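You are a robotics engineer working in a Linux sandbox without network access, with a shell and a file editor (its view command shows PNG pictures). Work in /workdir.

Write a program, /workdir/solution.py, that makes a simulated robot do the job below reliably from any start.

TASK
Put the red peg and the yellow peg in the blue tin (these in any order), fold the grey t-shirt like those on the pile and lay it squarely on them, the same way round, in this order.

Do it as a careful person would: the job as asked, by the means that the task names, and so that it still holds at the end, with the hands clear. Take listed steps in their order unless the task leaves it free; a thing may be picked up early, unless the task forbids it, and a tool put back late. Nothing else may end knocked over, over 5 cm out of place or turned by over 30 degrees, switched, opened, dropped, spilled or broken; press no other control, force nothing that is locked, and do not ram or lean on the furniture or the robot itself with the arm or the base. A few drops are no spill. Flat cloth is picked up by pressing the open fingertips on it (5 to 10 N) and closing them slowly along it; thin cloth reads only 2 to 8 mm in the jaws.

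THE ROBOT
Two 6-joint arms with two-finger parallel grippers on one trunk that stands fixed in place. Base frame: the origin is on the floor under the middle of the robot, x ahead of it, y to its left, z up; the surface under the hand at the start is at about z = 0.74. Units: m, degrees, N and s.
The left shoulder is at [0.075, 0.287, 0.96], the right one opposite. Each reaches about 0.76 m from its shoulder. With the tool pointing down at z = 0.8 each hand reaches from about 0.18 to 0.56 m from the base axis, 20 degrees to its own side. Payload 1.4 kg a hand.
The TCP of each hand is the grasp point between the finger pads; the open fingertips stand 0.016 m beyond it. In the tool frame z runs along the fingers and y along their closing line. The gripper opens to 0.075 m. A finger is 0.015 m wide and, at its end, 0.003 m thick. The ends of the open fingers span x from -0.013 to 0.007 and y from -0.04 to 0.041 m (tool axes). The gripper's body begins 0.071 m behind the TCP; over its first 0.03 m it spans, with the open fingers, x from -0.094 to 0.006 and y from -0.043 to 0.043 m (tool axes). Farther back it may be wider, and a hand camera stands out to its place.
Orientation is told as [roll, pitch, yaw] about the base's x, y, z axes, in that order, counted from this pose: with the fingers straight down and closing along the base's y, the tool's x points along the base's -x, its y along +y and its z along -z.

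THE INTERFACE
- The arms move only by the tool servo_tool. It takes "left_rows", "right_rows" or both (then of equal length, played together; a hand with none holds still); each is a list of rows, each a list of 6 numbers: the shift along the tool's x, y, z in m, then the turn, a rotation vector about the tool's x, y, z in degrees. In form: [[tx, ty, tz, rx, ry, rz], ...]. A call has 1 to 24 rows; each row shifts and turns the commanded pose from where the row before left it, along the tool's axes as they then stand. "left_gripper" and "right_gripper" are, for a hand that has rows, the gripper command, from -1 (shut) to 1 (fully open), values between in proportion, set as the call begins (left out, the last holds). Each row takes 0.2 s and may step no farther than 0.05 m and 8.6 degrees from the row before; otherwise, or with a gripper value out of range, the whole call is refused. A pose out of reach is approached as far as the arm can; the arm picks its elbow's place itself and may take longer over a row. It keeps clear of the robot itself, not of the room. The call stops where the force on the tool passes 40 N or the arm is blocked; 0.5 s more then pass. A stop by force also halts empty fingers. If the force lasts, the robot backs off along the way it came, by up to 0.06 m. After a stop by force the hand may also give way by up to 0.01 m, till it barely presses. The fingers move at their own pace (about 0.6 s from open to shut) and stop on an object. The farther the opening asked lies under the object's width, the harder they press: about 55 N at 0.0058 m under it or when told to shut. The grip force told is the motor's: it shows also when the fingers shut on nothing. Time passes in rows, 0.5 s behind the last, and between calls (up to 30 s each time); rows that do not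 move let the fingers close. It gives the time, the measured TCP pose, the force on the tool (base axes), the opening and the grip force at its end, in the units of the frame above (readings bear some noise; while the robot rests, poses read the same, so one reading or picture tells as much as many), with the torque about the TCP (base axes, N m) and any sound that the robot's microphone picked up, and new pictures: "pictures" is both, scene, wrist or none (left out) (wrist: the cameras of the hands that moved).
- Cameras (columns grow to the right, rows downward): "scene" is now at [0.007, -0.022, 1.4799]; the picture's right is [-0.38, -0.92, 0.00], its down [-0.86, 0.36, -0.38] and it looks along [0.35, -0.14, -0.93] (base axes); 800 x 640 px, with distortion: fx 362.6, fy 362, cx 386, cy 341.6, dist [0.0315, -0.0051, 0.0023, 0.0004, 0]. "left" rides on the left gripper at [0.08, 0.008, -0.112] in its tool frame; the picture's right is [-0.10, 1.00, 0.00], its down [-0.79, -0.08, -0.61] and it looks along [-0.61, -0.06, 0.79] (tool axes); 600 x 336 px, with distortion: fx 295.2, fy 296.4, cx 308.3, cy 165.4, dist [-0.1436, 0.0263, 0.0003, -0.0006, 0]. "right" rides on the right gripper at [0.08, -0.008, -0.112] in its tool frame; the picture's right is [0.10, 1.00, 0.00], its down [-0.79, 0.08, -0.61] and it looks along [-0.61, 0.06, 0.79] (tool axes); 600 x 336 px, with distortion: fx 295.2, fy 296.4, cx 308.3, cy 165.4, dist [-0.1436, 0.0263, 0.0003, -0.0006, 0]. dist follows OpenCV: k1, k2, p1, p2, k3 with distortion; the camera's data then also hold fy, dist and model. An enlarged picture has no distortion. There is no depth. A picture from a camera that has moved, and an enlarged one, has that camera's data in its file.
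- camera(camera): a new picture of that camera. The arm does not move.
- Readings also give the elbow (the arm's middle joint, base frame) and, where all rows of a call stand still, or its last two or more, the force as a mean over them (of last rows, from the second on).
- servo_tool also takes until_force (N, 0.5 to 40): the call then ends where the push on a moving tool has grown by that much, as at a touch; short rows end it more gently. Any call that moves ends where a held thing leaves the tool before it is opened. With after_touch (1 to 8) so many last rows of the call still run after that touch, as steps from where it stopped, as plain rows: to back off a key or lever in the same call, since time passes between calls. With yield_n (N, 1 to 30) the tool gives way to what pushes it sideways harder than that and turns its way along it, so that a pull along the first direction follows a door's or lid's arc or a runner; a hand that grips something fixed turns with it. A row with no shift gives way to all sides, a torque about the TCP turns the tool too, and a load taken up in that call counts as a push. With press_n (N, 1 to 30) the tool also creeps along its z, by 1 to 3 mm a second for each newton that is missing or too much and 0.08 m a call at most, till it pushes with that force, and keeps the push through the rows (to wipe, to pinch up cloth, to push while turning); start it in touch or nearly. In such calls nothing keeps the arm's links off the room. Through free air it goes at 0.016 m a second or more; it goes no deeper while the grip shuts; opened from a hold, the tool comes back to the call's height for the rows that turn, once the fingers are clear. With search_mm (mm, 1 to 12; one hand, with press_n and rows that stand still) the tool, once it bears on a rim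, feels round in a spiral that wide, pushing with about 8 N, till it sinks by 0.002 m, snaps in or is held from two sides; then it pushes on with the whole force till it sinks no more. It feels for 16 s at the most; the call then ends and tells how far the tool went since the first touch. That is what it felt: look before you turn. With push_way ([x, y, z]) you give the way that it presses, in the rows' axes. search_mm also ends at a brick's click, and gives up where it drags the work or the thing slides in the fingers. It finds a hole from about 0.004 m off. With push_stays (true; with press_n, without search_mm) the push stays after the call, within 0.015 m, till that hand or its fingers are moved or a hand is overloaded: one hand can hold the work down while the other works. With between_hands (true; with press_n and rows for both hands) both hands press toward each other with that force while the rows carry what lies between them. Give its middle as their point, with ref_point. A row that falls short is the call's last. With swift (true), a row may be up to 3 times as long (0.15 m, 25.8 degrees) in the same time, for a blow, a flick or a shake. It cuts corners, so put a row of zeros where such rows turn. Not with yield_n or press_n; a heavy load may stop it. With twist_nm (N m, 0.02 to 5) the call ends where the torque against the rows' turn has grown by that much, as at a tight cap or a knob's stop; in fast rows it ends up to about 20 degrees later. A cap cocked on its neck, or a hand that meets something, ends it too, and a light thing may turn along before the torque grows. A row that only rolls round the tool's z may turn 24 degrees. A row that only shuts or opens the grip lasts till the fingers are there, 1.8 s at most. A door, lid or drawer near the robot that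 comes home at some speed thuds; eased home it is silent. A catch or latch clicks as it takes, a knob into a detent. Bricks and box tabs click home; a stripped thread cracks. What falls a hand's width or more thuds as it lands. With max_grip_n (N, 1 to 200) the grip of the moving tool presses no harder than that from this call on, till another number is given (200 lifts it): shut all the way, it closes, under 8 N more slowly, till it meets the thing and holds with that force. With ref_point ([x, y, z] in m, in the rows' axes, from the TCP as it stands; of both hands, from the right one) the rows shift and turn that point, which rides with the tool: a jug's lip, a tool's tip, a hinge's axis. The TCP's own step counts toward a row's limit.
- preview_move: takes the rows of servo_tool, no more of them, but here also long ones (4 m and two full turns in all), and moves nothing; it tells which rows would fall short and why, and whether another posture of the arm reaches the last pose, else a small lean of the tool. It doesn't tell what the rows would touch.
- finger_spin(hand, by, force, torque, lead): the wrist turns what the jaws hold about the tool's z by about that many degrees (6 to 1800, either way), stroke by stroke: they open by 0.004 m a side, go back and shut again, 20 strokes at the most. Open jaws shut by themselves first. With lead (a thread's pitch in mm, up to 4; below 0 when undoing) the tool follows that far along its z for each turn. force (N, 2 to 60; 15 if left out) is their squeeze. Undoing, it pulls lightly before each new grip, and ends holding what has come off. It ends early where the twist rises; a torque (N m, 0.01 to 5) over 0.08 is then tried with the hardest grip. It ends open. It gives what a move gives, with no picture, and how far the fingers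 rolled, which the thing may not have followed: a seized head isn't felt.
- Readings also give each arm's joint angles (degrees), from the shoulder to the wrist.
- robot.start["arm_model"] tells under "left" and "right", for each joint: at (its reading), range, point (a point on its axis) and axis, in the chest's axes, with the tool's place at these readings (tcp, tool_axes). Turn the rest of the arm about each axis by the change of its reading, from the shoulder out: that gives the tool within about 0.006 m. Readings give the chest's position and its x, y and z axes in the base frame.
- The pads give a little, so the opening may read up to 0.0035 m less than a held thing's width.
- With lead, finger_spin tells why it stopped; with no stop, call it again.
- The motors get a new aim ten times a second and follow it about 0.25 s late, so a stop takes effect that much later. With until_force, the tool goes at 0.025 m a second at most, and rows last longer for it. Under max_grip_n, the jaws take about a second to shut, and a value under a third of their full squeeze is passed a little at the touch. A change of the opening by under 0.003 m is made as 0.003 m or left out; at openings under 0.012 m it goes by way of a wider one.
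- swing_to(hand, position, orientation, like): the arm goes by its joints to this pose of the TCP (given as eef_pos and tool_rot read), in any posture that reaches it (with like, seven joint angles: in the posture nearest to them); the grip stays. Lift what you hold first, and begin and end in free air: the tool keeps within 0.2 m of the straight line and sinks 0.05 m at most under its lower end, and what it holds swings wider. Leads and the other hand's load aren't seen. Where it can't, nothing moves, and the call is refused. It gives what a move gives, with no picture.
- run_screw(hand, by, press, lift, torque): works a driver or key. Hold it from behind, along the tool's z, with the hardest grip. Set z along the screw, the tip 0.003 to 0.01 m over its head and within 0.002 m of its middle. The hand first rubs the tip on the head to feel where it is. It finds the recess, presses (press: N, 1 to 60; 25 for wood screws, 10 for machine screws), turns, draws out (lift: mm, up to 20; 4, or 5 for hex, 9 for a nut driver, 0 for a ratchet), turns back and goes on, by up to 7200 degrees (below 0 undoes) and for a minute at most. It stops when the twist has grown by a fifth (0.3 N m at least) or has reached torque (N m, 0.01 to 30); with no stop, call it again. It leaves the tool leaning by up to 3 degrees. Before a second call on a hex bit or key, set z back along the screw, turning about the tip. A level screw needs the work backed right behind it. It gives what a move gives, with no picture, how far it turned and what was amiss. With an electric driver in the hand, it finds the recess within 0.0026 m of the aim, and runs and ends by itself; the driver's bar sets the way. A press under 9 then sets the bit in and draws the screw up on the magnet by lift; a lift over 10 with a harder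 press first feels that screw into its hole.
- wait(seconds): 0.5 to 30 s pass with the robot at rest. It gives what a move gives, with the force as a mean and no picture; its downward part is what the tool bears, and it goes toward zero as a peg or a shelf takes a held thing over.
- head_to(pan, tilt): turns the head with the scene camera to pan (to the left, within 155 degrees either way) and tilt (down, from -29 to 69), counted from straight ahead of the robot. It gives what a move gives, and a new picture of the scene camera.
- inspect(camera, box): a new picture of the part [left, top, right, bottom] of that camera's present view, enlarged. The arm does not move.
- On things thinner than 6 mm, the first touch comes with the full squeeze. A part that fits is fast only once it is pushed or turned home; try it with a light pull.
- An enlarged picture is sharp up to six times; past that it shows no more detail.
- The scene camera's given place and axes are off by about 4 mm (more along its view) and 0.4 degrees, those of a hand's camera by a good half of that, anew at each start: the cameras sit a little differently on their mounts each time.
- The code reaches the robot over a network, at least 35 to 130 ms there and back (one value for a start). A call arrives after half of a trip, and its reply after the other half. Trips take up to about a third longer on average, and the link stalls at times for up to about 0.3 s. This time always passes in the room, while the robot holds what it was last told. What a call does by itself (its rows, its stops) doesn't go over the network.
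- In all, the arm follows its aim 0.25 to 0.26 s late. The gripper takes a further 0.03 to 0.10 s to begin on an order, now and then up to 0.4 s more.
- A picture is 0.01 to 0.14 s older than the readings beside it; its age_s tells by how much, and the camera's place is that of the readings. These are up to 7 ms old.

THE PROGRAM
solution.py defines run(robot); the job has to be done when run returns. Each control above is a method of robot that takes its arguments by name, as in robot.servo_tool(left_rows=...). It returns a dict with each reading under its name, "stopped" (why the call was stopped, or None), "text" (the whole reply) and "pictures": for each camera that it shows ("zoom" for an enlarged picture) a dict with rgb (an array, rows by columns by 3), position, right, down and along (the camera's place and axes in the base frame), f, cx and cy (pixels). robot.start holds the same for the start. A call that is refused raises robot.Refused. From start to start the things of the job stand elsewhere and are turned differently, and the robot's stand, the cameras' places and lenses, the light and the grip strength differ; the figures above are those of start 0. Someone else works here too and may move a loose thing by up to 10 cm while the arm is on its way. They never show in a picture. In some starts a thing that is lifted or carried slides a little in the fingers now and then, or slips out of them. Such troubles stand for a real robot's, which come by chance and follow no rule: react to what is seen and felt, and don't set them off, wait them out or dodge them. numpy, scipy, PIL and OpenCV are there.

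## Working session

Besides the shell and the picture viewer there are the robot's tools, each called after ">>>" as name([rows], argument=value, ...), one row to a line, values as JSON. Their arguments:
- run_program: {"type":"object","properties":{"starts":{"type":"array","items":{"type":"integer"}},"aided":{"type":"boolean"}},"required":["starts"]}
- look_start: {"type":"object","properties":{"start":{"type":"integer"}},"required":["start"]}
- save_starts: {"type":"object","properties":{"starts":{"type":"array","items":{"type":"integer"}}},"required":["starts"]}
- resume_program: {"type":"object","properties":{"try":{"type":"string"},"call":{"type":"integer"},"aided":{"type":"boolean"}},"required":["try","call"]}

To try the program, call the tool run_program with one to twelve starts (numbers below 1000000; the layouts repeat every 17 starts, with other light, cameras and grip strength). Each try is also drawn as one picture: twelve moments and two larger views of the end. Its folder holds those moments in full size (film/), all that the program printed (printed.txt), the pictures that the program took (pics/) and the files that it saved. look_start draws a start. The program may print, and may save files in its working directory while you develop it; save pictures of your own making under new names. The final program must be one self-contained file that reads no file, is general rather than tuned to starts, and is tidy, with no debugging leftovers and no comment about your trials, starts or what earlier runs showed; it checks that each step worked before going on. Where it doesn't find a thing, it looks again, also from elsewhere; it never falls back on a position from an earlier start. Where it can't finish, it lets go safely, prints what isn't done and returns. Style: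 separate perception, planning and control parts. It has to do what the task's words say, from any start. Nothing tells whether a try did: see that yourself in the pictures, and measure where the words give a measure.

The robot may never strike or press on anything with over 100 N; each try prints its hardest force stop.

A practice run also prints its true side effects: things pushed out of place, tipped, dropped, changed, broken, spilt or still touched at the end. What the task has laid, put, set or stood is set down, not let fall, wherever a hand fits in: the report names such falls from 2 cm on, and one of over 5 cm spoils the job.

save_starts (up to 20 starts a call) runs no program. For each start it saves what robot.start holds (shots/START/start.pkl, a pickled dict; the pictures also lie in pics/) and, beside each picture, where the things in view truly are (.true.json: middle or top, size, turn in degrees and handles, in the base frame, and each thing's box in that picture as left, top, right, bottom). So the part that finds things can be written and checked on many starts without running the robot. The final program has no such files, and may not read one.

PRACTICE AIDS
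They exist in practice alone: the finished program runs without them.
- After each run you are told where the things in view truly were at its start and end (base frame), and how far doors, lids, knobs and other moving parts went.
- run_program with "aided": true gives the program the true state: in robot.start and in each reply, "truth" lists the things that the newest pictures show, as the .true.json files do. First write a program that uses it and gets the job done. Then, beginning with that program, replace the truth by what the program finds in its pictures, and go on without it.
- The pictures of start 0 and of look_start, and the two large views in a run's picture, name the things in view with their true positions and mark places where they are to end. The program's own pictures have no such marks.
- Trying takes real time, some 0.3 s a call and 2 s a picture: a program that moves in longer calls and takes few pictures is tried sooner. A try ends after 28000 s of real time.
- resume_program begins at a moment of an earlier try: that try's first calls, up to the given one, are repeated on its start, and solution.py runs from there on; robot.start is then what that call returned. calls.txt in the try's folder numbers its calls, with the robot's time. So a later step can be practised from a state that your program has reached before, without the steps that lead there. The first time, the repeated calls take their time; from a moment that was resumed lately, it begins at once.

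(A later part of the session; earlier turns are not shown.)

View /workdir/tmp/m0.png

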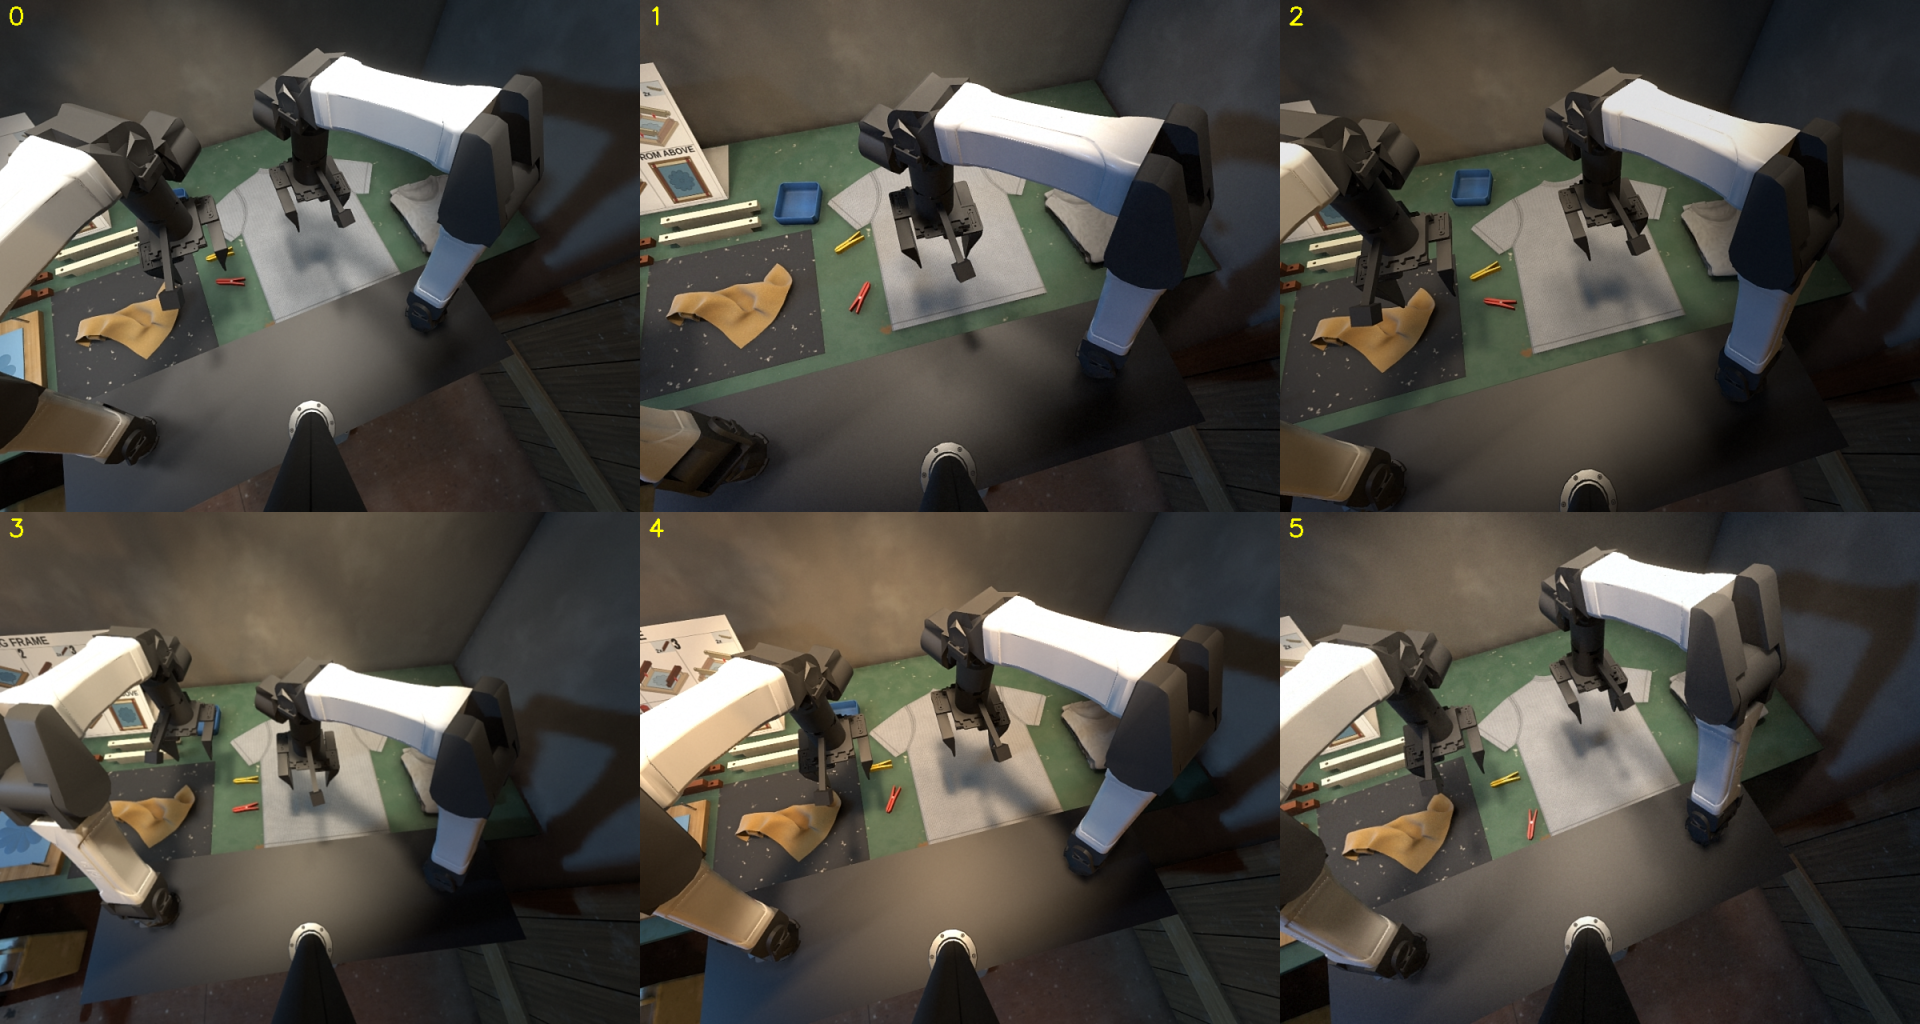

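View /workdir/tmp/m1.png

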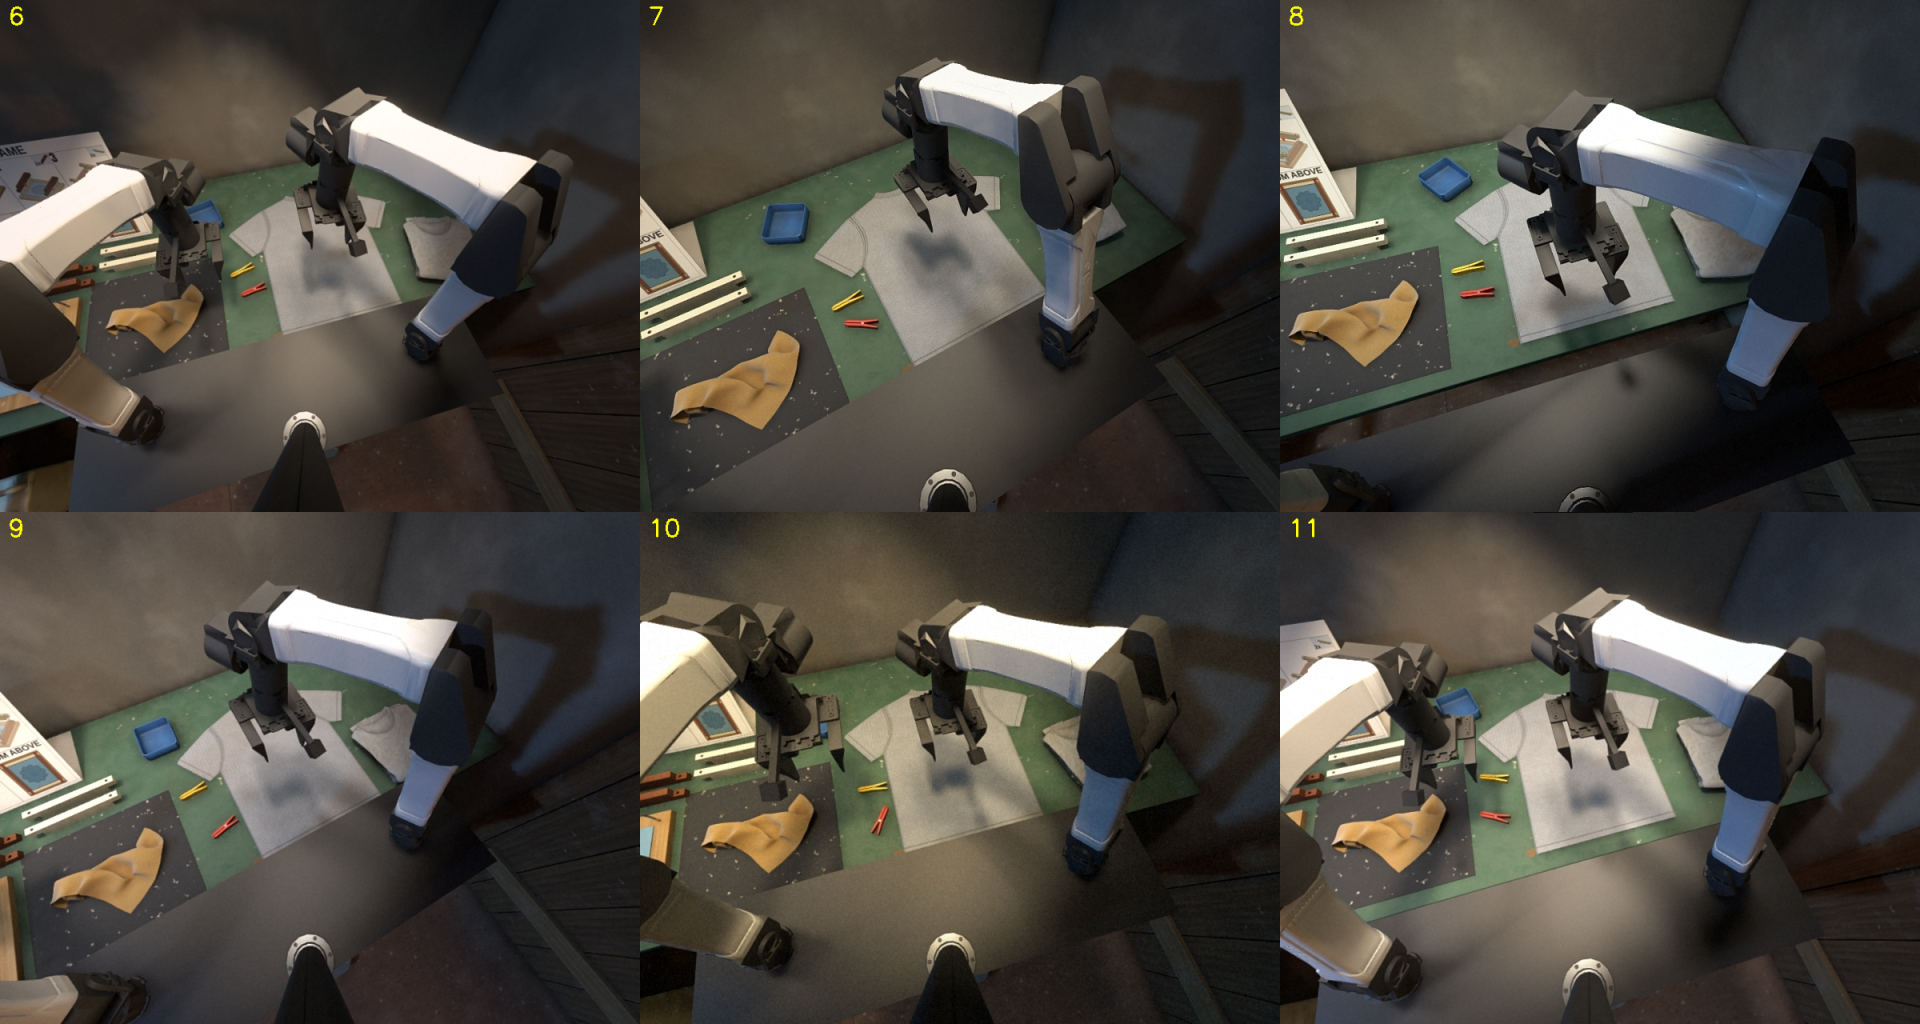

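```bash
cd /workdir; cat > solution.py <<'EOF'
import numpy as np, pickle
from scipy.spatial.transform import Rotation as Rot
R0=np.diag([-1.,1.,-1.])
def rmat(rpy): return Rot.from_euler('xyz',rpy,degrees=True).as_matrix()@R0
def rows_to(p0,Ra,p1,Rb,step=0.045,ang=8.0):
    rv=Rot.from_matrix(Ra.T@Rb).as_rotvec()
    n=int(max(1,np.ceil(np.linalg.norm(p1-p0)/step),np.ceil(np.degrees(np.linalg.norm(rv))/ang)))
    rows=[];R=Ra
    for i in range(n):
        rows.append(list(R.T@(p1-p0)/n)+list(np.degrees(rv)/n)); R=R@Rot.from_rotvec(rv/n).as_matrix()
    return rows
def run(robot):
    last=robot.start
    def show(r,tag):
        print('==',tag); print(r['text'])
    def go(h,p,rpy,**k):
        nonlocal last
        rows=rows_to(np.array(last[h+'_eef_pos']),rmat(last[h+'_tool_rot']),np.array(p),rmat(rpy))
        last=robot.servo_tool(**{h+'_rows':rows},**k); show(last,(h,p,rpy))
    go('left',[0.25,0.55,1.0],[0,0,40])
    go('right',[0.1,-0.62,1.0],[0,0,-70])
    r=robot.head_to(pan=-20,tilt=62); show(r,'head'); 
    pickle.dump(r['pictures'],open('p0.pkl','wb'))
    r=robot.inspect(camera='scene',box=[450,200,700,400]); show(r,'zoom')
    pickle.dump(r['pictures'],open('p1.pkl','wb'))
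    r=robot.inspect(camera='scene',box=[220,180,545,440]); show(r,'zoom')
    pickle.dump(r['pictures'],open('p2.pkl','wb'))
    for i in range(3):
        last=robot.servo_tool(right_rows=[[0]*6]); show(last,'zero')
    go('right',[0.36,-0.53,0.98],[0,30,0],pictures='wrist')
    pickle.dump(last['pictures'],open('p3.pkl','wb'))
    r=robot.preview_move(right_rows=[[-0.6,0,0,0,0,0]]); print(r)
    print([a for a in dir(robot)])
EOF
```

```text
(no output)
```

>>> run_program(starts=[0], aided=true)

```text
start 0: the program ran to its end; ended at 11 s after 10 calls; force stops 0; side effects: none; picture: runs/003_start0/film.png
truly, at the start (base frame, m): red peg middle [0.343, 0.074, 0.748], turned -112.0 degrees; peg tin top [0.628, 0.171, 0.744], turned -102.0 degrees; yellow peg middle [0.43, 0.079, 0.748], turned -90.0 degrees; grey t-shirt middle [0.444, -0.18, 0.742], its own corners (two of the hem, then the upper outer ends) [[0.184, -0.362, 0.742], [0.184, 0.002, 0.743], [0.571, 0.095, 0.743], [0.571, -0.455, 0.743]], the middle of its top edge [0.668, -0.18, 0.742], 100% lying open; hessian middle [0.332, 0.334, 0.759], its own corners [[0.314, 0.443, 0.743], [0.346, 0.346, 0.743], [0.417, 0.236, 0.743], [0.229, 0.319, 0.743]], 35% lying open; folded grey t-shirt middle [0.317, -0.538, 0.771], turned -91.0 degrees
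truly, at the end (base frame, m): red peg middle [0.343, 0.074, 0.748], turned -112.0 degrees; peg tin top [0.628, 0.171, 0.744], turned -102.0 degrees; yellow peg middle [0.43, 0.079, 0.748], turned -90.0 degrees; grey t-shirt middle [0.444, -0.18, 0.742], its own corners (two of the hem, then the upper outer ends) [[0.184, -0.362, 0.742], [0.184, 0.002, 0.743], [0.571, 0.095, 0.743], [0.571, -0.455, 0.743]], the middle of its top edge [0.668, -0.18, 0.742], 100% lying open; folded grey t-shirt middle [0.317, -0.538, 0.771], turned -91.0 degrees; folded grey t-shirt middle [0.326, -0.547, 0.75], turned -93.0 degrees; hessian middle [0.332, 0.334, 0.759], its own corners [[0.314, 0.443, 0.743], [0.346, 0.346, 0.743], [0.417, 0.236, 0.743], [0.229, 0.319, 0.743]], 35% lying open; long fence middle [0.495, 0.635, 0.759], turned -90.0 degrees; long fence middle [0.545, 0.635, 0.758], turned -90.0 degrees; short fence middle [0.53, 0.37, 0.758], turned -90.0 degrees; short fence middle [0.58, 0.37, 0.758], turned -90.0 degrees
: joint 4 at its end (1 is at the shoulder); short by 0.591 m and 0.0 degrees; no clear posture reaches the last pose from here)', 'truth': [{'name': 'red peg', 'centre': [0.343, 0.074, 0.748], 'size': [0.076, 0.02, 0.016], 'yaw': -112.0, 'tilt': 0, 'foot_top_z': [0.74, 0.756]}, {'name': 'peg tin', 'top': [0.628, 0.171, 0.744], 'size': [0.094, 0.104], 'yaw': -102.0}, {'name': 'yellow peg', 'centre': [0.43, 0.079, 0.748], 'size': [0.076, 0.02, 0.016], 'yaw': -90.0, 'tilt': 0, 'foot_top_z': [0.74, 0.756]}, {'name': 'grey t-shirt', 'centre': [0.444, -0.18, 0.742], 'corners': [[0.571, 0.095, 0.743], [0.184, 0.002, 0.743], [0.184, -0.362, 0.742], [0.571, -0.455, 0.743]], 'top_z': 0.747, 'own_corners': [[0.184, -0.362, 0.742], [0.184, 0.002, 0.743], [0.571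, 0.095, 0.743], [0.571, -0.455, 0.743]], 'lies_open': 1.0, 'neck': [0.668, -0.18, 0.742]}, {'name': 'folded grey t-shirt', 'centre': [0.317, -0.538, 0.771], 'size': [0.215, 0.244, 0.021], 'yaw': -91.0, 'tilt': 0, 'foot_top_z': [0.761, 0.781]}, {'name': 'folded grey t-shirt', 'centre': [0.326, -0.547, 0.75], 'size': [0.215, 0.244, 0.021], 'yaw': -93.0, 'tilt': 0, 'foot_top_z': [0.738, 0.762]}, {'name': 'hessian', 'centre': [0.332, 0.334, 0.759], 'corners': [[0.354, 0.441, 0.768], [0.229, 0.319, 0.743], [0.334, 0.206, 0.762], [0.417, 0.236, 0.743]], 'top_z': 0.798, 'own_corners': [[0.314, 0.443, 0.743], [0.346, 0.346, 0.743], [0.417, 0.236, 0.743], [0.229, 0.319, 0.743]], 'lies_open': 0.35}, {'name': 'long fence', 'centre': [0.495, 0.635, 0.759], 'size': [0.248, 0.018, 0.036], 'yaw': -90.0, 'tilt': 0, 'foot_top_z': [0.74, 0.778]}, {'name': 'long fence', 'centre': [0.545, 0.635, 0.758], 'size': [0.248, 0.018, 0.036], 'yaw': -90.0, 'tilt': 0, 'foot_top_z': [0.74, 0.776]}, {'name': 'short fence', 'centre': [0.53, 0.37, 0.758], 'size': [0.218, 0.018, 0.036], 'yaw': -90.0, 'tilt': 0, 'foot_top_z': [0.74, 0.776]}, {'name': 'short fence', 'centre': [0.58, 0.37, 0.758], 'size': [0.218, 0.018, 0.036], 'yaw': -90.0, 'tilt': 0, 'foot_top_z': [0.74, 0.776]}], 'pictures': {}}
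['Refused', '__class__', '__delattr__', '__dict__', '__dir__', '__doc__', '__eq__', '__firstlineno__', '__format__', '__ge__', '__getattr__', '__getattribute__', '__getstate__', '__gt__', '__hash__', '__init__', '__init_subclass__', '__le__', '__lt__', '__module__', '__ne__', '__new__', '__reduce__', '__reduce_ex__', '__repr__', '__setattr__', '__sizeof__', '__static_attributes__', '__str__', '__subclasshook__', '__weakref__', '_answer', '_n', 'start']
```

```bash
cd /workdir; ls -R runs/003_start0; cat runs/003_start0/calls.txt; cut -c1-400 runs/003_start0/printed.txt | grep -v -e moment -e chest -e elbow -e grasp
```

```text
runs/003_start0:
calls.txt
film
film.png
p0.pkl
p1.pkl
p2.pkl
p3.pkl
pics
printed.txt
solution.py

runs/003_start0/film:
00_0s.png
01_0s.png
02_6s.png
03_6s.png
04_6s.png
05_6s.png
06_7s.png
07_7s.png
08_7s.png
09_7s.png
10_11s.png
11_11s.png

runs/003_start0/pics:
000_left.json
000_left.png
000_right.json
000_right.png
000_scene.json
000_scene.png
004_scene.json
004_scene.png
005_zoom.json
005_zoom.png
006_zoom.json
006_zoom.png
010_right.json
010_right.png
1 2.8 s servo_tool
2 5.8 s servo_tool
3 7.0 s head_to
4 7.0 s inspect
5 7.2 s inspect
6 8.0 s servo_tool
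7 8.8 s servo_tool
8 9.6 s servo_tool
9 10.8 s servo_tool
10 10.9 s preview_move
== ('left', [0.25, 0.55, 1.0], [0, 0, 40])
clock: 2.8
left_eef_pos: [0.2503, 0.5524, 0.9991]
left_tool_rot: [0.6, -0.7, 40.8]
left_ft_force: [-1.2, -1.3, -0.3]
left_grip_width: 0.075
left_joint angles: [-51.3, 18.9, 0.0, 78.0, 82.3, 90.4, -10.5]
right_eef_pos: [0.2979, -0.1504, 0.9833]
right_tool_rot: [0.6, -0.1, 0.6]
right_ft_force: [-0.2, 0.7, 0.2]
right_grip_width: 0.075
right_joint angles: [27.8, 10.0, 0.0, 93.0, 76.7, 89.5, 27.2]
left joints allow a turn about the tool's z of: [110.0, -130.0]
head pan, tilt: [-22.5, 68.0]
== ('right', [0.1, -0.62, 1.0], [0, 0, -70])
clock: 5.8
left_eef_pos: [0.2486, 0.5516, 0.9997]
left_tool_rot: [0.3, -0.1, 40.6]
left_ft_force: [-1.5, -2.1, -1.5]
left_grip_width: 0.075
left_joint angles: [-51.5, 19.1, 0.0, 77.7, 83.0, 90.3, -10.9]
right_eef_pos: [0.0988, -0.6242, 0.9998]
right_tool_rot: [-0.5, -1.2, -69.3]
right_ft_force: [-1.1, 1.5, -0.9]
right_grip_width: 0.075
right_joint angles: [-81.4, 20.8, 0.0, 75.2, 82.7, 90.3, -12.1]
right joints allow a turn about the tool's z of: [130.0, -110.0]
head pan, tilt: [-22.5, 68.0]
== head
clock: 7.0
left_eef_pos: [0.2486, 0.5516, 0.9997]
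left_tool_rot: [0.3, -0.1, 40.6]
left_ft_force: [-1.9, -1.5, -1.6]
left_grip_width: 0.075
left_joint angles: [-51.5, 19.1, 0.0, 77.6, 83.0, 90.3, -10.9]
right_eef_pos: [0.0983, -0.621, 1.0004]
right_tool_rot: [-0.4, -0.3, -69.5]
right_ft_force: [0.7, 2.4, -0.8]
right_grip_width: 0.075
right_joint angles: [-81.5, 21.0, 0.0, 74.9, 83.7, 90.3, -12.0]
head pan, tilt: [-20.0, 62.1]
== zoom
3.20 times; it has an f, cx and cy of its own
== zoom
2.47 times; it has an f, cx and cy of its own
== zero
clock: 8.0
left_eef_pos: [0.2486, 0.5517, 0.9997]
left_tool_rot: [0.3, -0.1, 40.6]
left_ft_force: [-1.0, -1.7, 0.4]
left_mean force: [-1.27, -1.18, -1.0]
left_grip_width: 0.075
left_joint angles: [-51.5, 19.1, 0.0, 77.6, 83.1, 90.3, -10.9]
right_eef_pos: [0.0983, -0.621, 1.0004]
right_tool_rot: [-0.4, -0.3, -69.5]
right_ft_force: [-0.3, 3.3, -0.5]
right_mean force: [-0.68, 2.95, -1.59]
right_grip_width: 0.075
right_joint angles: [-81.5, 21.0, 0.0, 74.9, 83.7, 90.3, -12.0]
right joints allow a turn about the tool's z of: [130.0, -110.0]
head pan, tilt: [-20.0, 62.1]
== zero
clock: 8.8
left_eef_pos: [0.2487, 0.5517, 0.9997]
left_tool_rot: [0.3, -0.1, 40.6]
left_ft_force: [-0.8, -1.5, -1.2]
left_mean force: [-1.08, -1.59, -0.81]
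left_grip_width: 0.075
left_joint angles: [-51.5, 19.1, 0.0, 77.6, 83.1, 90.3, -10.9]
right_eef_pos: [0.0983, -0.6211, 1.0004]
right_tool_rot: [-0.4, -0.3, -69.5]
right_ft_force: [-1.3, 2.2, -1.2]
right_mean force: [-0.94, 2.68, -1.09]
right_grip_width: 0.075
right_joint angles: [-81.5, 21.0, 0.0, 74.9, 83.7, 90.3, -12.0]
right joints allow a turn about the tool's z of: [130.0, -110.0]
head pan, tilt: [-20.0, 62.1]
== zero
clock: 9.6
left_eef_pos: [0.2487, 0.5517, 0.9997]
left_tool_rot: [0.3, -0.1, 40.6]
left_ft_force: [-0.7, -1.0, -1.2]
left_mean force: [-1.1, -1.3, -0.96]
left_grip_width: 0.075
left_joint angles: [-51.5, 19.1, 0.0, 77.6, 83.1, 90.3, -10.9]
right_eef_pos: [0.0983, -0.6211, 1.0004]
right_tool_rot: [-0.4, -0.3, -69.5]
right_ft_force: [-0.6, 2.7, -1.5]
right_mean force: [-0.46, 2.7, -0.93]
right_grip_width: 0.075
right_joint angles: [-81.5, 21.1, 0.0, 74.9, 83.7, 90.3, -12.0]
right joints allow a turn about the tool's z of: [130.0, -110.0]
head pan, tilt: [-20.0, 62.1]
== ('right', [0.36, -0.53, 0.98], [0, 30, 0])
clock: 10.8
left_eef_pos: [0.2487, 0.5518, 0.9997]
left_tool_rot: [0.3, -0.1, 40.6]
left_ft_force: [-0.6, -0.7, -0.7]
left_grip_width: 0.075
left_joint angles: [-51.5, 19.2, 0.0, 77.6, 83.1, 90.3, -10.9]
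right_eef_pos: [0.1642, -0.5978, 0.9935]
right_tool_rot: [-2.8, 5.7, -54.7]
right_ft_force: [-1.0, 2.4, -1.4]
right_grip_width: 0.075
right_joint angles: [-66.9, 24.0, 0.0, 73.7, 87.3, 94.0, -12.2]
right hand out of reach, approached as far as the arm can: row 3 (row 3: joint 4 at its end (1 is at the shoulder); short by 0.019 m and 5.0 degrees)
right joints allow a turn about the tool's z of: [130.0, -110.0]
head pan, tilt: [-20.0, 62.1]
{'stopped': None, 'text': 'right hand would fall short: row 1 (row 1: joint 4 at its end (1 is at the shoulder); short by 0.591 m and 0.0 degrees; no clear posture reaches the last pose from here)', 'right hand would fall short': 'row 1 (row 1: joint 4 at its end (1 is at the shoulder); short by 0.591 m and 0.0 degrees; no clear posture reaches the last pose from here)', 'truth': [{'name': 'red pe
['Refused', '__class__', '__delattr__', '__dict__', '__dir__', '__doc__', '__eq__', '__firstlineno__', '__format__', '__ge__', '__getattr__', '__getattribute__', '__getstate__', '__gt__', '__hash__', '__init__', '__init_subclass__', '__le__', '__lt__', '__module__', '__ne__', '__new__', '__reduce__', '__reduce_ex__', '__repr__', '__setattr__', '__sizeof__', '__static_attributes__', '__str__', '__s
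```

View /workdir/runs/003_start0/film.png

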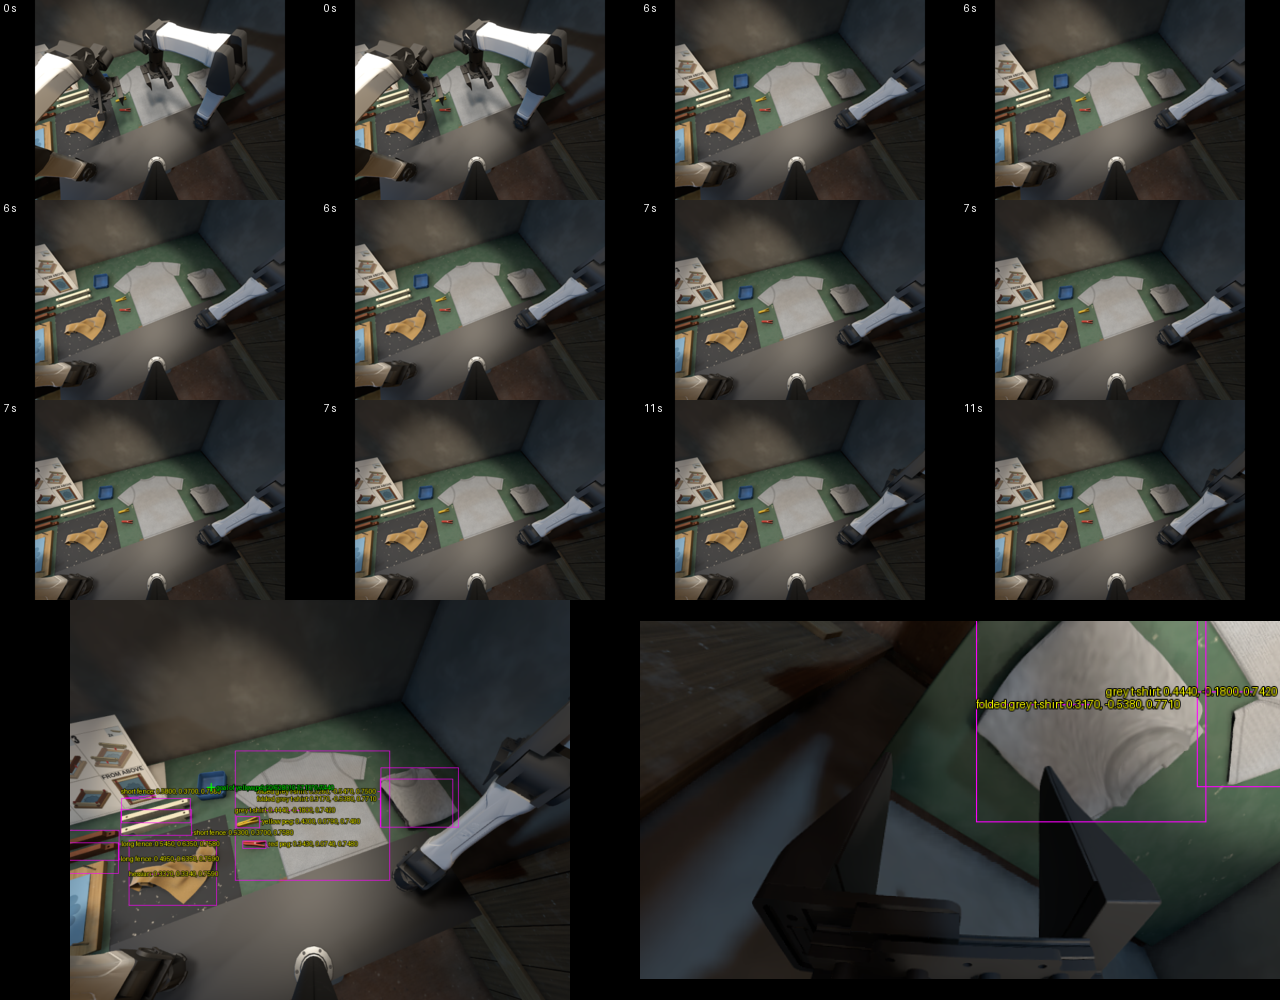

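View /workdir/runs/003_start0/pics/005_zoom.png

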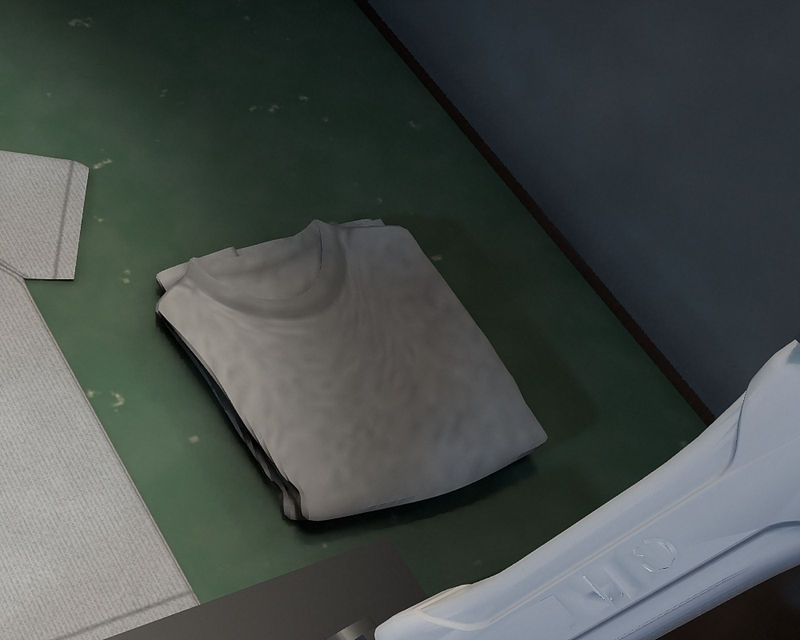

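View /workdir/runs/003_start0/pics/006_zoom.png

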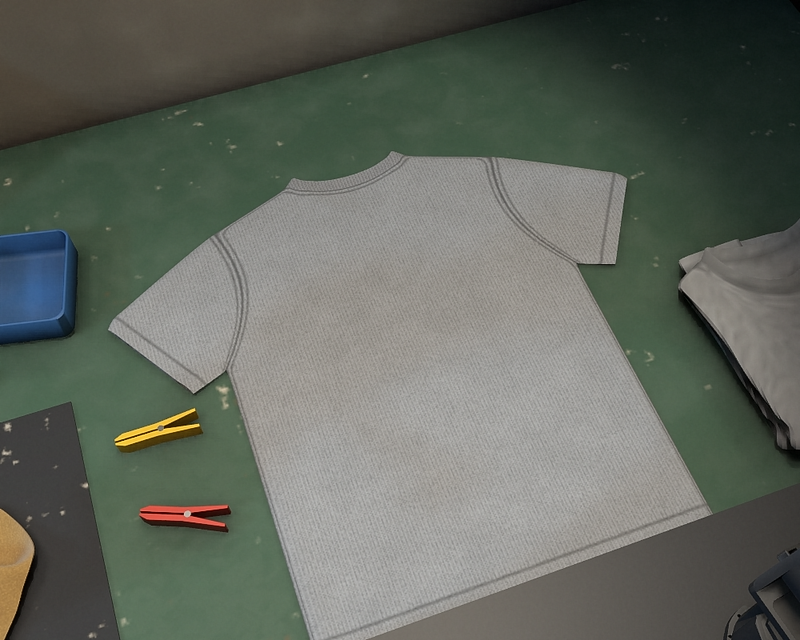

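View /workdir/runs/003_start0/pics/004_scene.png

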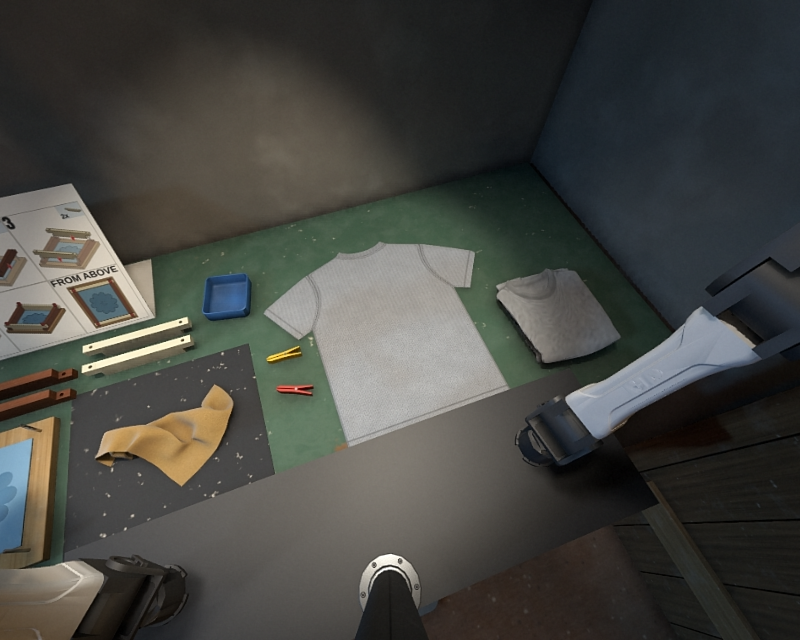

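```bash
cd /workdir; mkdir -p dev; cat > dev/util.py <<'EOF'
import numpy as np, cv2, pickle, json, glob
def load(png):
    d=json.load(open(png[:-4]+'.json')); d['rgb']=cv2.imread(png)[:,:,::-1].copy()
    for k in ('position','right','down','along'): d[k]=np.array(d[k])
    return d
def project(p,P):
    P=np.asarray(P,float)-p['position']
    x=P@p['right']; y=P@p['down']; z=P@p['along']
    z=np.where(z>1e-3,z,np.nan)
    x=x/z;y=y/z
    k1,k2,p1,p2,k3=p.get('dist',[0]*5) if p.get('dist') is not None else [0]*5
    r2=x*x+y*y; g=1+k1*r2+k2*r2*r2+k3*r2**3
    xd=x*g+2*p1*x*y+p2*(r2+2*x*x); yd=y*g+p1*(r2+2*y*y)+2*p2*x*y
    u=p['f']*xd+p['cx']; v=p.get('fy',p['f'])*yd+p['cy']
    bad=r2>3
    return np.stack([np.where(bad,np.nan,u),np.where(bad,np.nan,v)],-1)
def ray(p,uv):
    K=np.array([[p['f'],0,p['cx']],[0,p.get('fy',p['f']),p['cy']],[0,0,1.]])
    n=cv2.undistortPoints(np.array(uv,float).reshape(-1,1,2),K,np.array(p.get('dist',[0]*5),float)).reshape(-1,2)
    return n[:,:1]*p['right']+n[:,1:]*p['down']+p['along']
def onplane(p,uv,z):
    d=ray(p,uv); return p['position']+d*((z-p['position'][2])/d[:,2:3])
def top(p,z=0.743,x=(0.1,0.85),y=(-0.8,0.35),res=0.00125,grid=True):
    xs=np.arange(x[1],x[0],-res); ys=np.arange(y[1],y[0],-res)
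    Y,X=np.meshgrid(ys,xs)
    uv=np.nan_to_num(project(p,np.stack([X,Y,X*0+z],-1)),nan=-10).astype(np.float32)
    im=cv2.remap(p['rgb'],uv[...,0],uv[...,1],cv2.INTER_LINEAR)[:,:,::-1].copy()
    if grid:
        for gx in np.arange(np.ceil(x[0]*10)/10,x[1],0.1):
            r=int(round((x[1]-gx)/res)); cv2.putText(im,'%.1f'%gx,(0,r),0,0.4,(0,255,255),1)
            for gy in np.arange(np.ceil(y[0]*10)/10,y[1],0.1):
                c=int(round((y[1]-gy)/res)); cv2.drawMarker(im,(c,r),(0,255,255),0,5,1)
        for gy in np.arange(np.ceil(y[0]*10)/10,y[1],0.1):
            c=int(round((y[1]-gy)/res)); cv2.putText(im,'%.1f'%gy,(c-12,10),0,0.4,(0,255,255),1)
    return im
def sheet(ims,cols,w=None):
    if w: ims=[cv2.resize(i,(w,int(i.shape[0]*w/i.shape[1])),interpolation=cv2.INTER_AREA) for i in ims]
    H=max(i.shape[0] for i in ims); W=max(i.shape[1] for i in ims)
    rows=(len(ims)+cols-1)//cols
    o=np.zeros((rows*H,cols*W,3),np.uint8)
    for k,i in enumerate(ims): o[k//cols*H:k//cols*H+i.shape[0],k%cols*W:k%cols*W+i.shape[1]]=i
    return o
EOF
python3 -c "
import sys; sys.path.insert(0,'dev')
from util import *
p=load('runs/003_start0/pics/004_scene.png')
cv2.imwrite('tmp/a.png',top(p,x=(0,1.0),y=(-0.9,0.6),res=0.0015))
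for z in (0.74,0.8,0.85,0.87,0.9): print(z,onplane(p,[[535,447],[390,585],[578,365],[660,505],[275,475]],z).round(3).tolist())
print(onplane(p,[[532,162],[680,335]],0.74))
"
```

```text
0.74 [[0.059, -0.356, 0.74], [-0.056, -0.004, 0.74], [0.184, -0.54, 0.74], [-0.107, -0.516, 0.74], [0.185, 0.144, 0.74]]
0.8 [[0.056, -0.329, 0.8], [-0.05, -0.005, 0.8], [0.17, -0.498, 0.8], [-0.098, -0.476, 0.8], [0.171, 0.131, 0.8]]
0.85 [[0.053, -0.307, 0.85], [-0.045, -0.006, 0.85], [0.159, -0.464, 0.85], [-0.089, -0.443, 0.85], [0.16, 0.12, 0.85]]
0.87 [[0.052, -0.298, 0.87], [-0.043, -0.007, 0.87], [0.154, -0.45, 0.87], [-0.086, -0.43, 0.87], [0.155, 0.115, 0.87]]
0.9 [[0.05, -0.284, 0.9], [-0.041, -0.008, 0.9], [0.148, -0.429, 0.9], [-0.081, -0.41, 0.9], [0.149, 0.109, 0.9]]
[[ 0.82711561 -0.80304937  0.74      ]
 [ 0.17065347 -0.8016814   0.74      ]]
```

View /workdir/tmp/a.png

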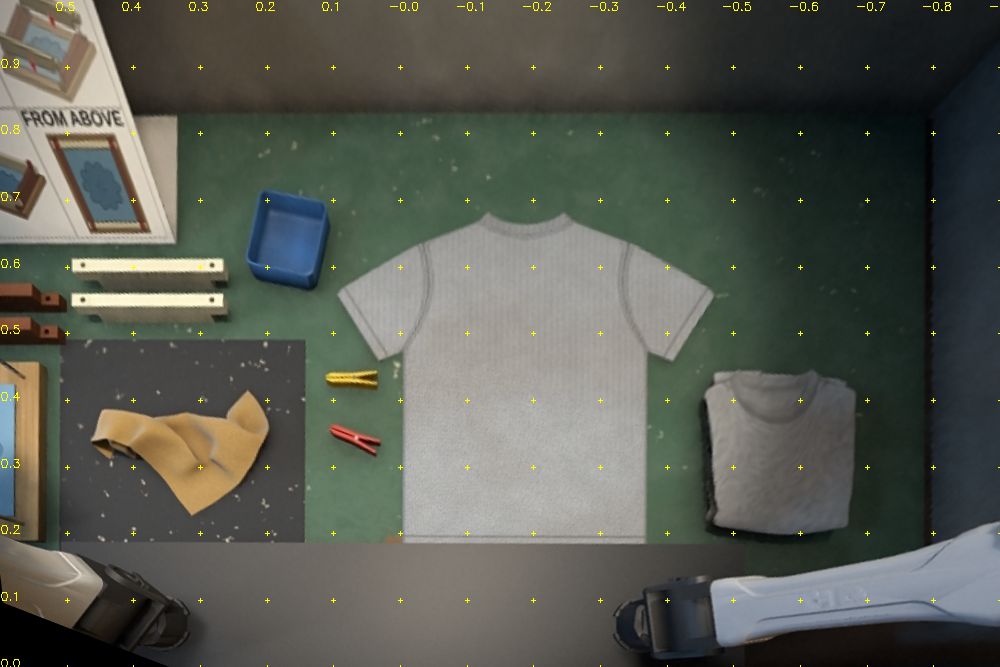

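```bash
cd /workdir; cat > dev/kin0.py <<'EOF'
import pickle, numpy as np
from scipy.spatial.transform import Rotation as Rot
def fk(m,q):
    T=np.eye(4); pts=[]; ax=[]
    for i in range(7):
        a=np.array(m['axis'][i]);p=np.array(m['point'][i])
        pts.append(T[:3,:3]@p+T[:3,3]); ax.append(T[:3,:3]@a)
        if np.linalg.norm(a)<.5: continue
        R=Rot.from_rotvec(a/np.linalg.norm(a)*np.radians(q[i]-m['at'][i])).as_matrix()
        D=np.eye(4);D[:3,:3]=R;D[:3,3]=p-R@p;T=T@D
    return np.array(pts),np.array(ax),T[:3,:3]@np.array(m['tcp'])+T[:3,3],T[:3,:3]@np.array(m['tool_axes']).T
np.set_printoptions(precision=4,suppress=True)
for i in (0,):
  s=pickle.load(open(f'shots/{i}/start.pkl','rb'))
  for h in ('left','right'):
    print(h); 
    for x in fk(s['arm_model'][h],[0,0,0,90,90,90,0]): print(x)
for i in range(17):
  s=pickle.load(open(f'shots/{i}/start.pkl','rb'))
  print(i,s['left_eef_pos'],s['right_eef_pos'],s['chest position'],fk(s['arm_model']['right'],[0,0,0,90,90,90,0])[2],s['pictures']['scene']['position'],s['pictures']['scene']['f'],s['pictures']['left']['f'])
EOF
python3 dev/kin0.py
```

```text
left
[[ 0.06    0.3    -0.0409]
 [ 0.08    0.3     0.    ]
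 [ 0.08    0.3     0.    ]
 [ 0.08    0.2999  0.264 ]
 [ 0.325   0.3     0.324 ]
 [ 0.3645  0.3     0.25  ]
 [ 0.325   0.3     0.2148]]
[[ 0.      0.     -1.    ]
 [ 0.      1.      0.    ]
 [ 0.      0.      0.    ]
 [ 0.      1.      0.    ]
 [ 0.      1.      0.    ]
 [ 1.     -0.0001 -0.    ]
 [ 0.      0.0001  1.    ]]
[0.281  0.2999 0.0837]
[[-1.      0.0002 -0.    ]
 [ 0.0001  1.     -0.0001]
 [ 0.0001 -0.0001 -1.    ]]
right
[[ 0.06   -0.3    -0.0409]
 [ 0.08   -0.3     0.    ]
 [ 0.08   -0.3     0.    ]
 [ 0.08   -0.3     0.264 ]
 [ 0.325  -0.2999  0.324 ]
 [ 0.3645 -0.2999  0.2501]
 [ 0.3251 -0.3     0.2147]]
[[ 0.      0.      1.    ]
 [-0.0001  1.      0.    ]
 [ 0.      0.      0.    ]
 [-0.0001  1.      0.    ]
 [-0.0001  1.      0.    ]
 [-1.     -0.0001 -0.0002]
 [ 0.0002 -0.     -1.    ]]
[ 0.281  -0.3001  0.0838]
[[-1.      0.      0.0002]
 [-0.      1.     -0.    ]
 [-0.0002 -0.0001 -1.    ]]
0 [0.2593, 0.0837, 1.018] [0.2979, -0.1505, 0.9833] [-0.0, 0.0002, 0.96] [ 0.281  -0.3001  0.0838] [ 0.007  -0.022   1.4799] 362.6 295.2
1 [0.3103, 0.5413, 0.9526] [0.2663, -0.069, 0.9834] [-0.0002, 0.0002, 0.9599] [ 0.281  -0.3     0.0837] [ 0.0124 -0.015   1.4821] 427.6 295.2
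2 [0.2897, 0.1663, 1.0136] [0.31, -0.1254, 0.9886] [-0.0, 0.0001, 0.96] [ 0.2809 -0.3     0.0837] [ 0.0171 -0.0173  1.4867] 418.2 295.2
3 [0.3802, 0.2253, 0.9525] [0.2727, -0.0328, 0.9527] [0.0, 0.0, 0.9601] [ 0.281  -0.3     0.0837] [ 0.0159 -0.0072  1.4838] 322.7 295.2
4 [0.3111, 0.1267, 0.9523] [0.3063, -0.134, 0.9787] [0.0, 0.0002, 0.9598] [ 0.281  -0.3     0.0837] [ 0.0122 -0.0145  1.4819] 366.9 295.2
5 [0.3169, 0.1046, 0.9529] [0.3528, -0.1789, 0.9528] [-0.0, 0.0, 0.96] [ 0.281  -0.3     0.0837] [ 0.007  -0.0217  1.4798] 374.6 295.2
6 [0.3094, 0.1311, 0.9525] [0.2967, -0.1542, 1.0132] [0.0, -0.0003, 0.9601] [ 0.2809 -0.3     0.0837] [ 0.0143 -0.0164  1.484 ] 329.3 295.2
7 [0.3571, 0.4795, 0.9514] [0.3686, -0.228, 0.9526] [-0.0, 0.0001, 0.9598] [ 0.281  -0.3001  0.0838] [ 0.0105 -0.0319  1.4861] 422.7 295.2
8 [0.2501, 0.4704, 1.005] [0.2586, -0.0873, 1.0053] [-0.0001, 0.0001, 0.96] [ 0.281  -0.2999  0.0837] [ 0.017  -0.0188  1.4869] 441.6 295.2
9 [0.3367, 0.5122, 0.9531] [0.3018, -0.1426, 1.0039] [-0.0, -0.0002, 0.9599] [ 0.281  -0.3     0.0837] [ 0.008  -0.0297  1.4832] 361.5 295.2
10 [0.3019, 0.1425, 1.0224] [0.3171, -0.1056, 0.953] [-0.0, -0.0, 0.9601] [ 0.281  -0.3     0.0837] [ 0.012  -0.0161  1.4821] 376.8 295.2
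11 [0.3623, 0.1612, 0.9525] [0.3166, -0.1074, 0.9912] [0.0002, 0.0, 0.9599] [ 0.281  -0.3     0.0837] [ 0.0154 -0.0172  1.4851] 381.6 295.2
12 [0.2933, 0.562, 0.9523] [0.3262, -0.0773, 0.953] [-0.0001, 0.0, 0.96] [ 0.2809 -0.3     0.0837] [ 0.0062 -0.0213  1.479 ] 315.6 295.2
13 [0.3109, 0.5402, 0.9515] [0.3109, -0.122, 0.9982] [0.0001, -0.0, 0.96] [ 0.281  -0.3     0.0837] [ 0.0131 -0.0185  1.4835] 437.1 295.2
14 [0.3158, 0.1149, 0.9886] [0.377, -0.2065, 0.9526] [0.0002, 0.0001, 0.96] [ 0.281  -0.3     0.0836] [ 0.0159 -0.0158  1.4852] 367.7 295.2
15 [0.3055, 0.1392, 1.0002] [0.2919, -0.1625, 1.0114] [-0.0, 0.0001, 0.96] [ 0.2809 -0.3     0.0837] [ 0.0159 -0.0185  1.4859] 350.7 295.2
16 [0.2619, 0.079, 0.9988] [0.3034, -0.1401, 1.0044] [-0.0001, -0.0001, 0.9599] [ 0.281  -0.2999  0.0837] [ 0.0142 -0.0142  1.4835] 371.9 295.2
```

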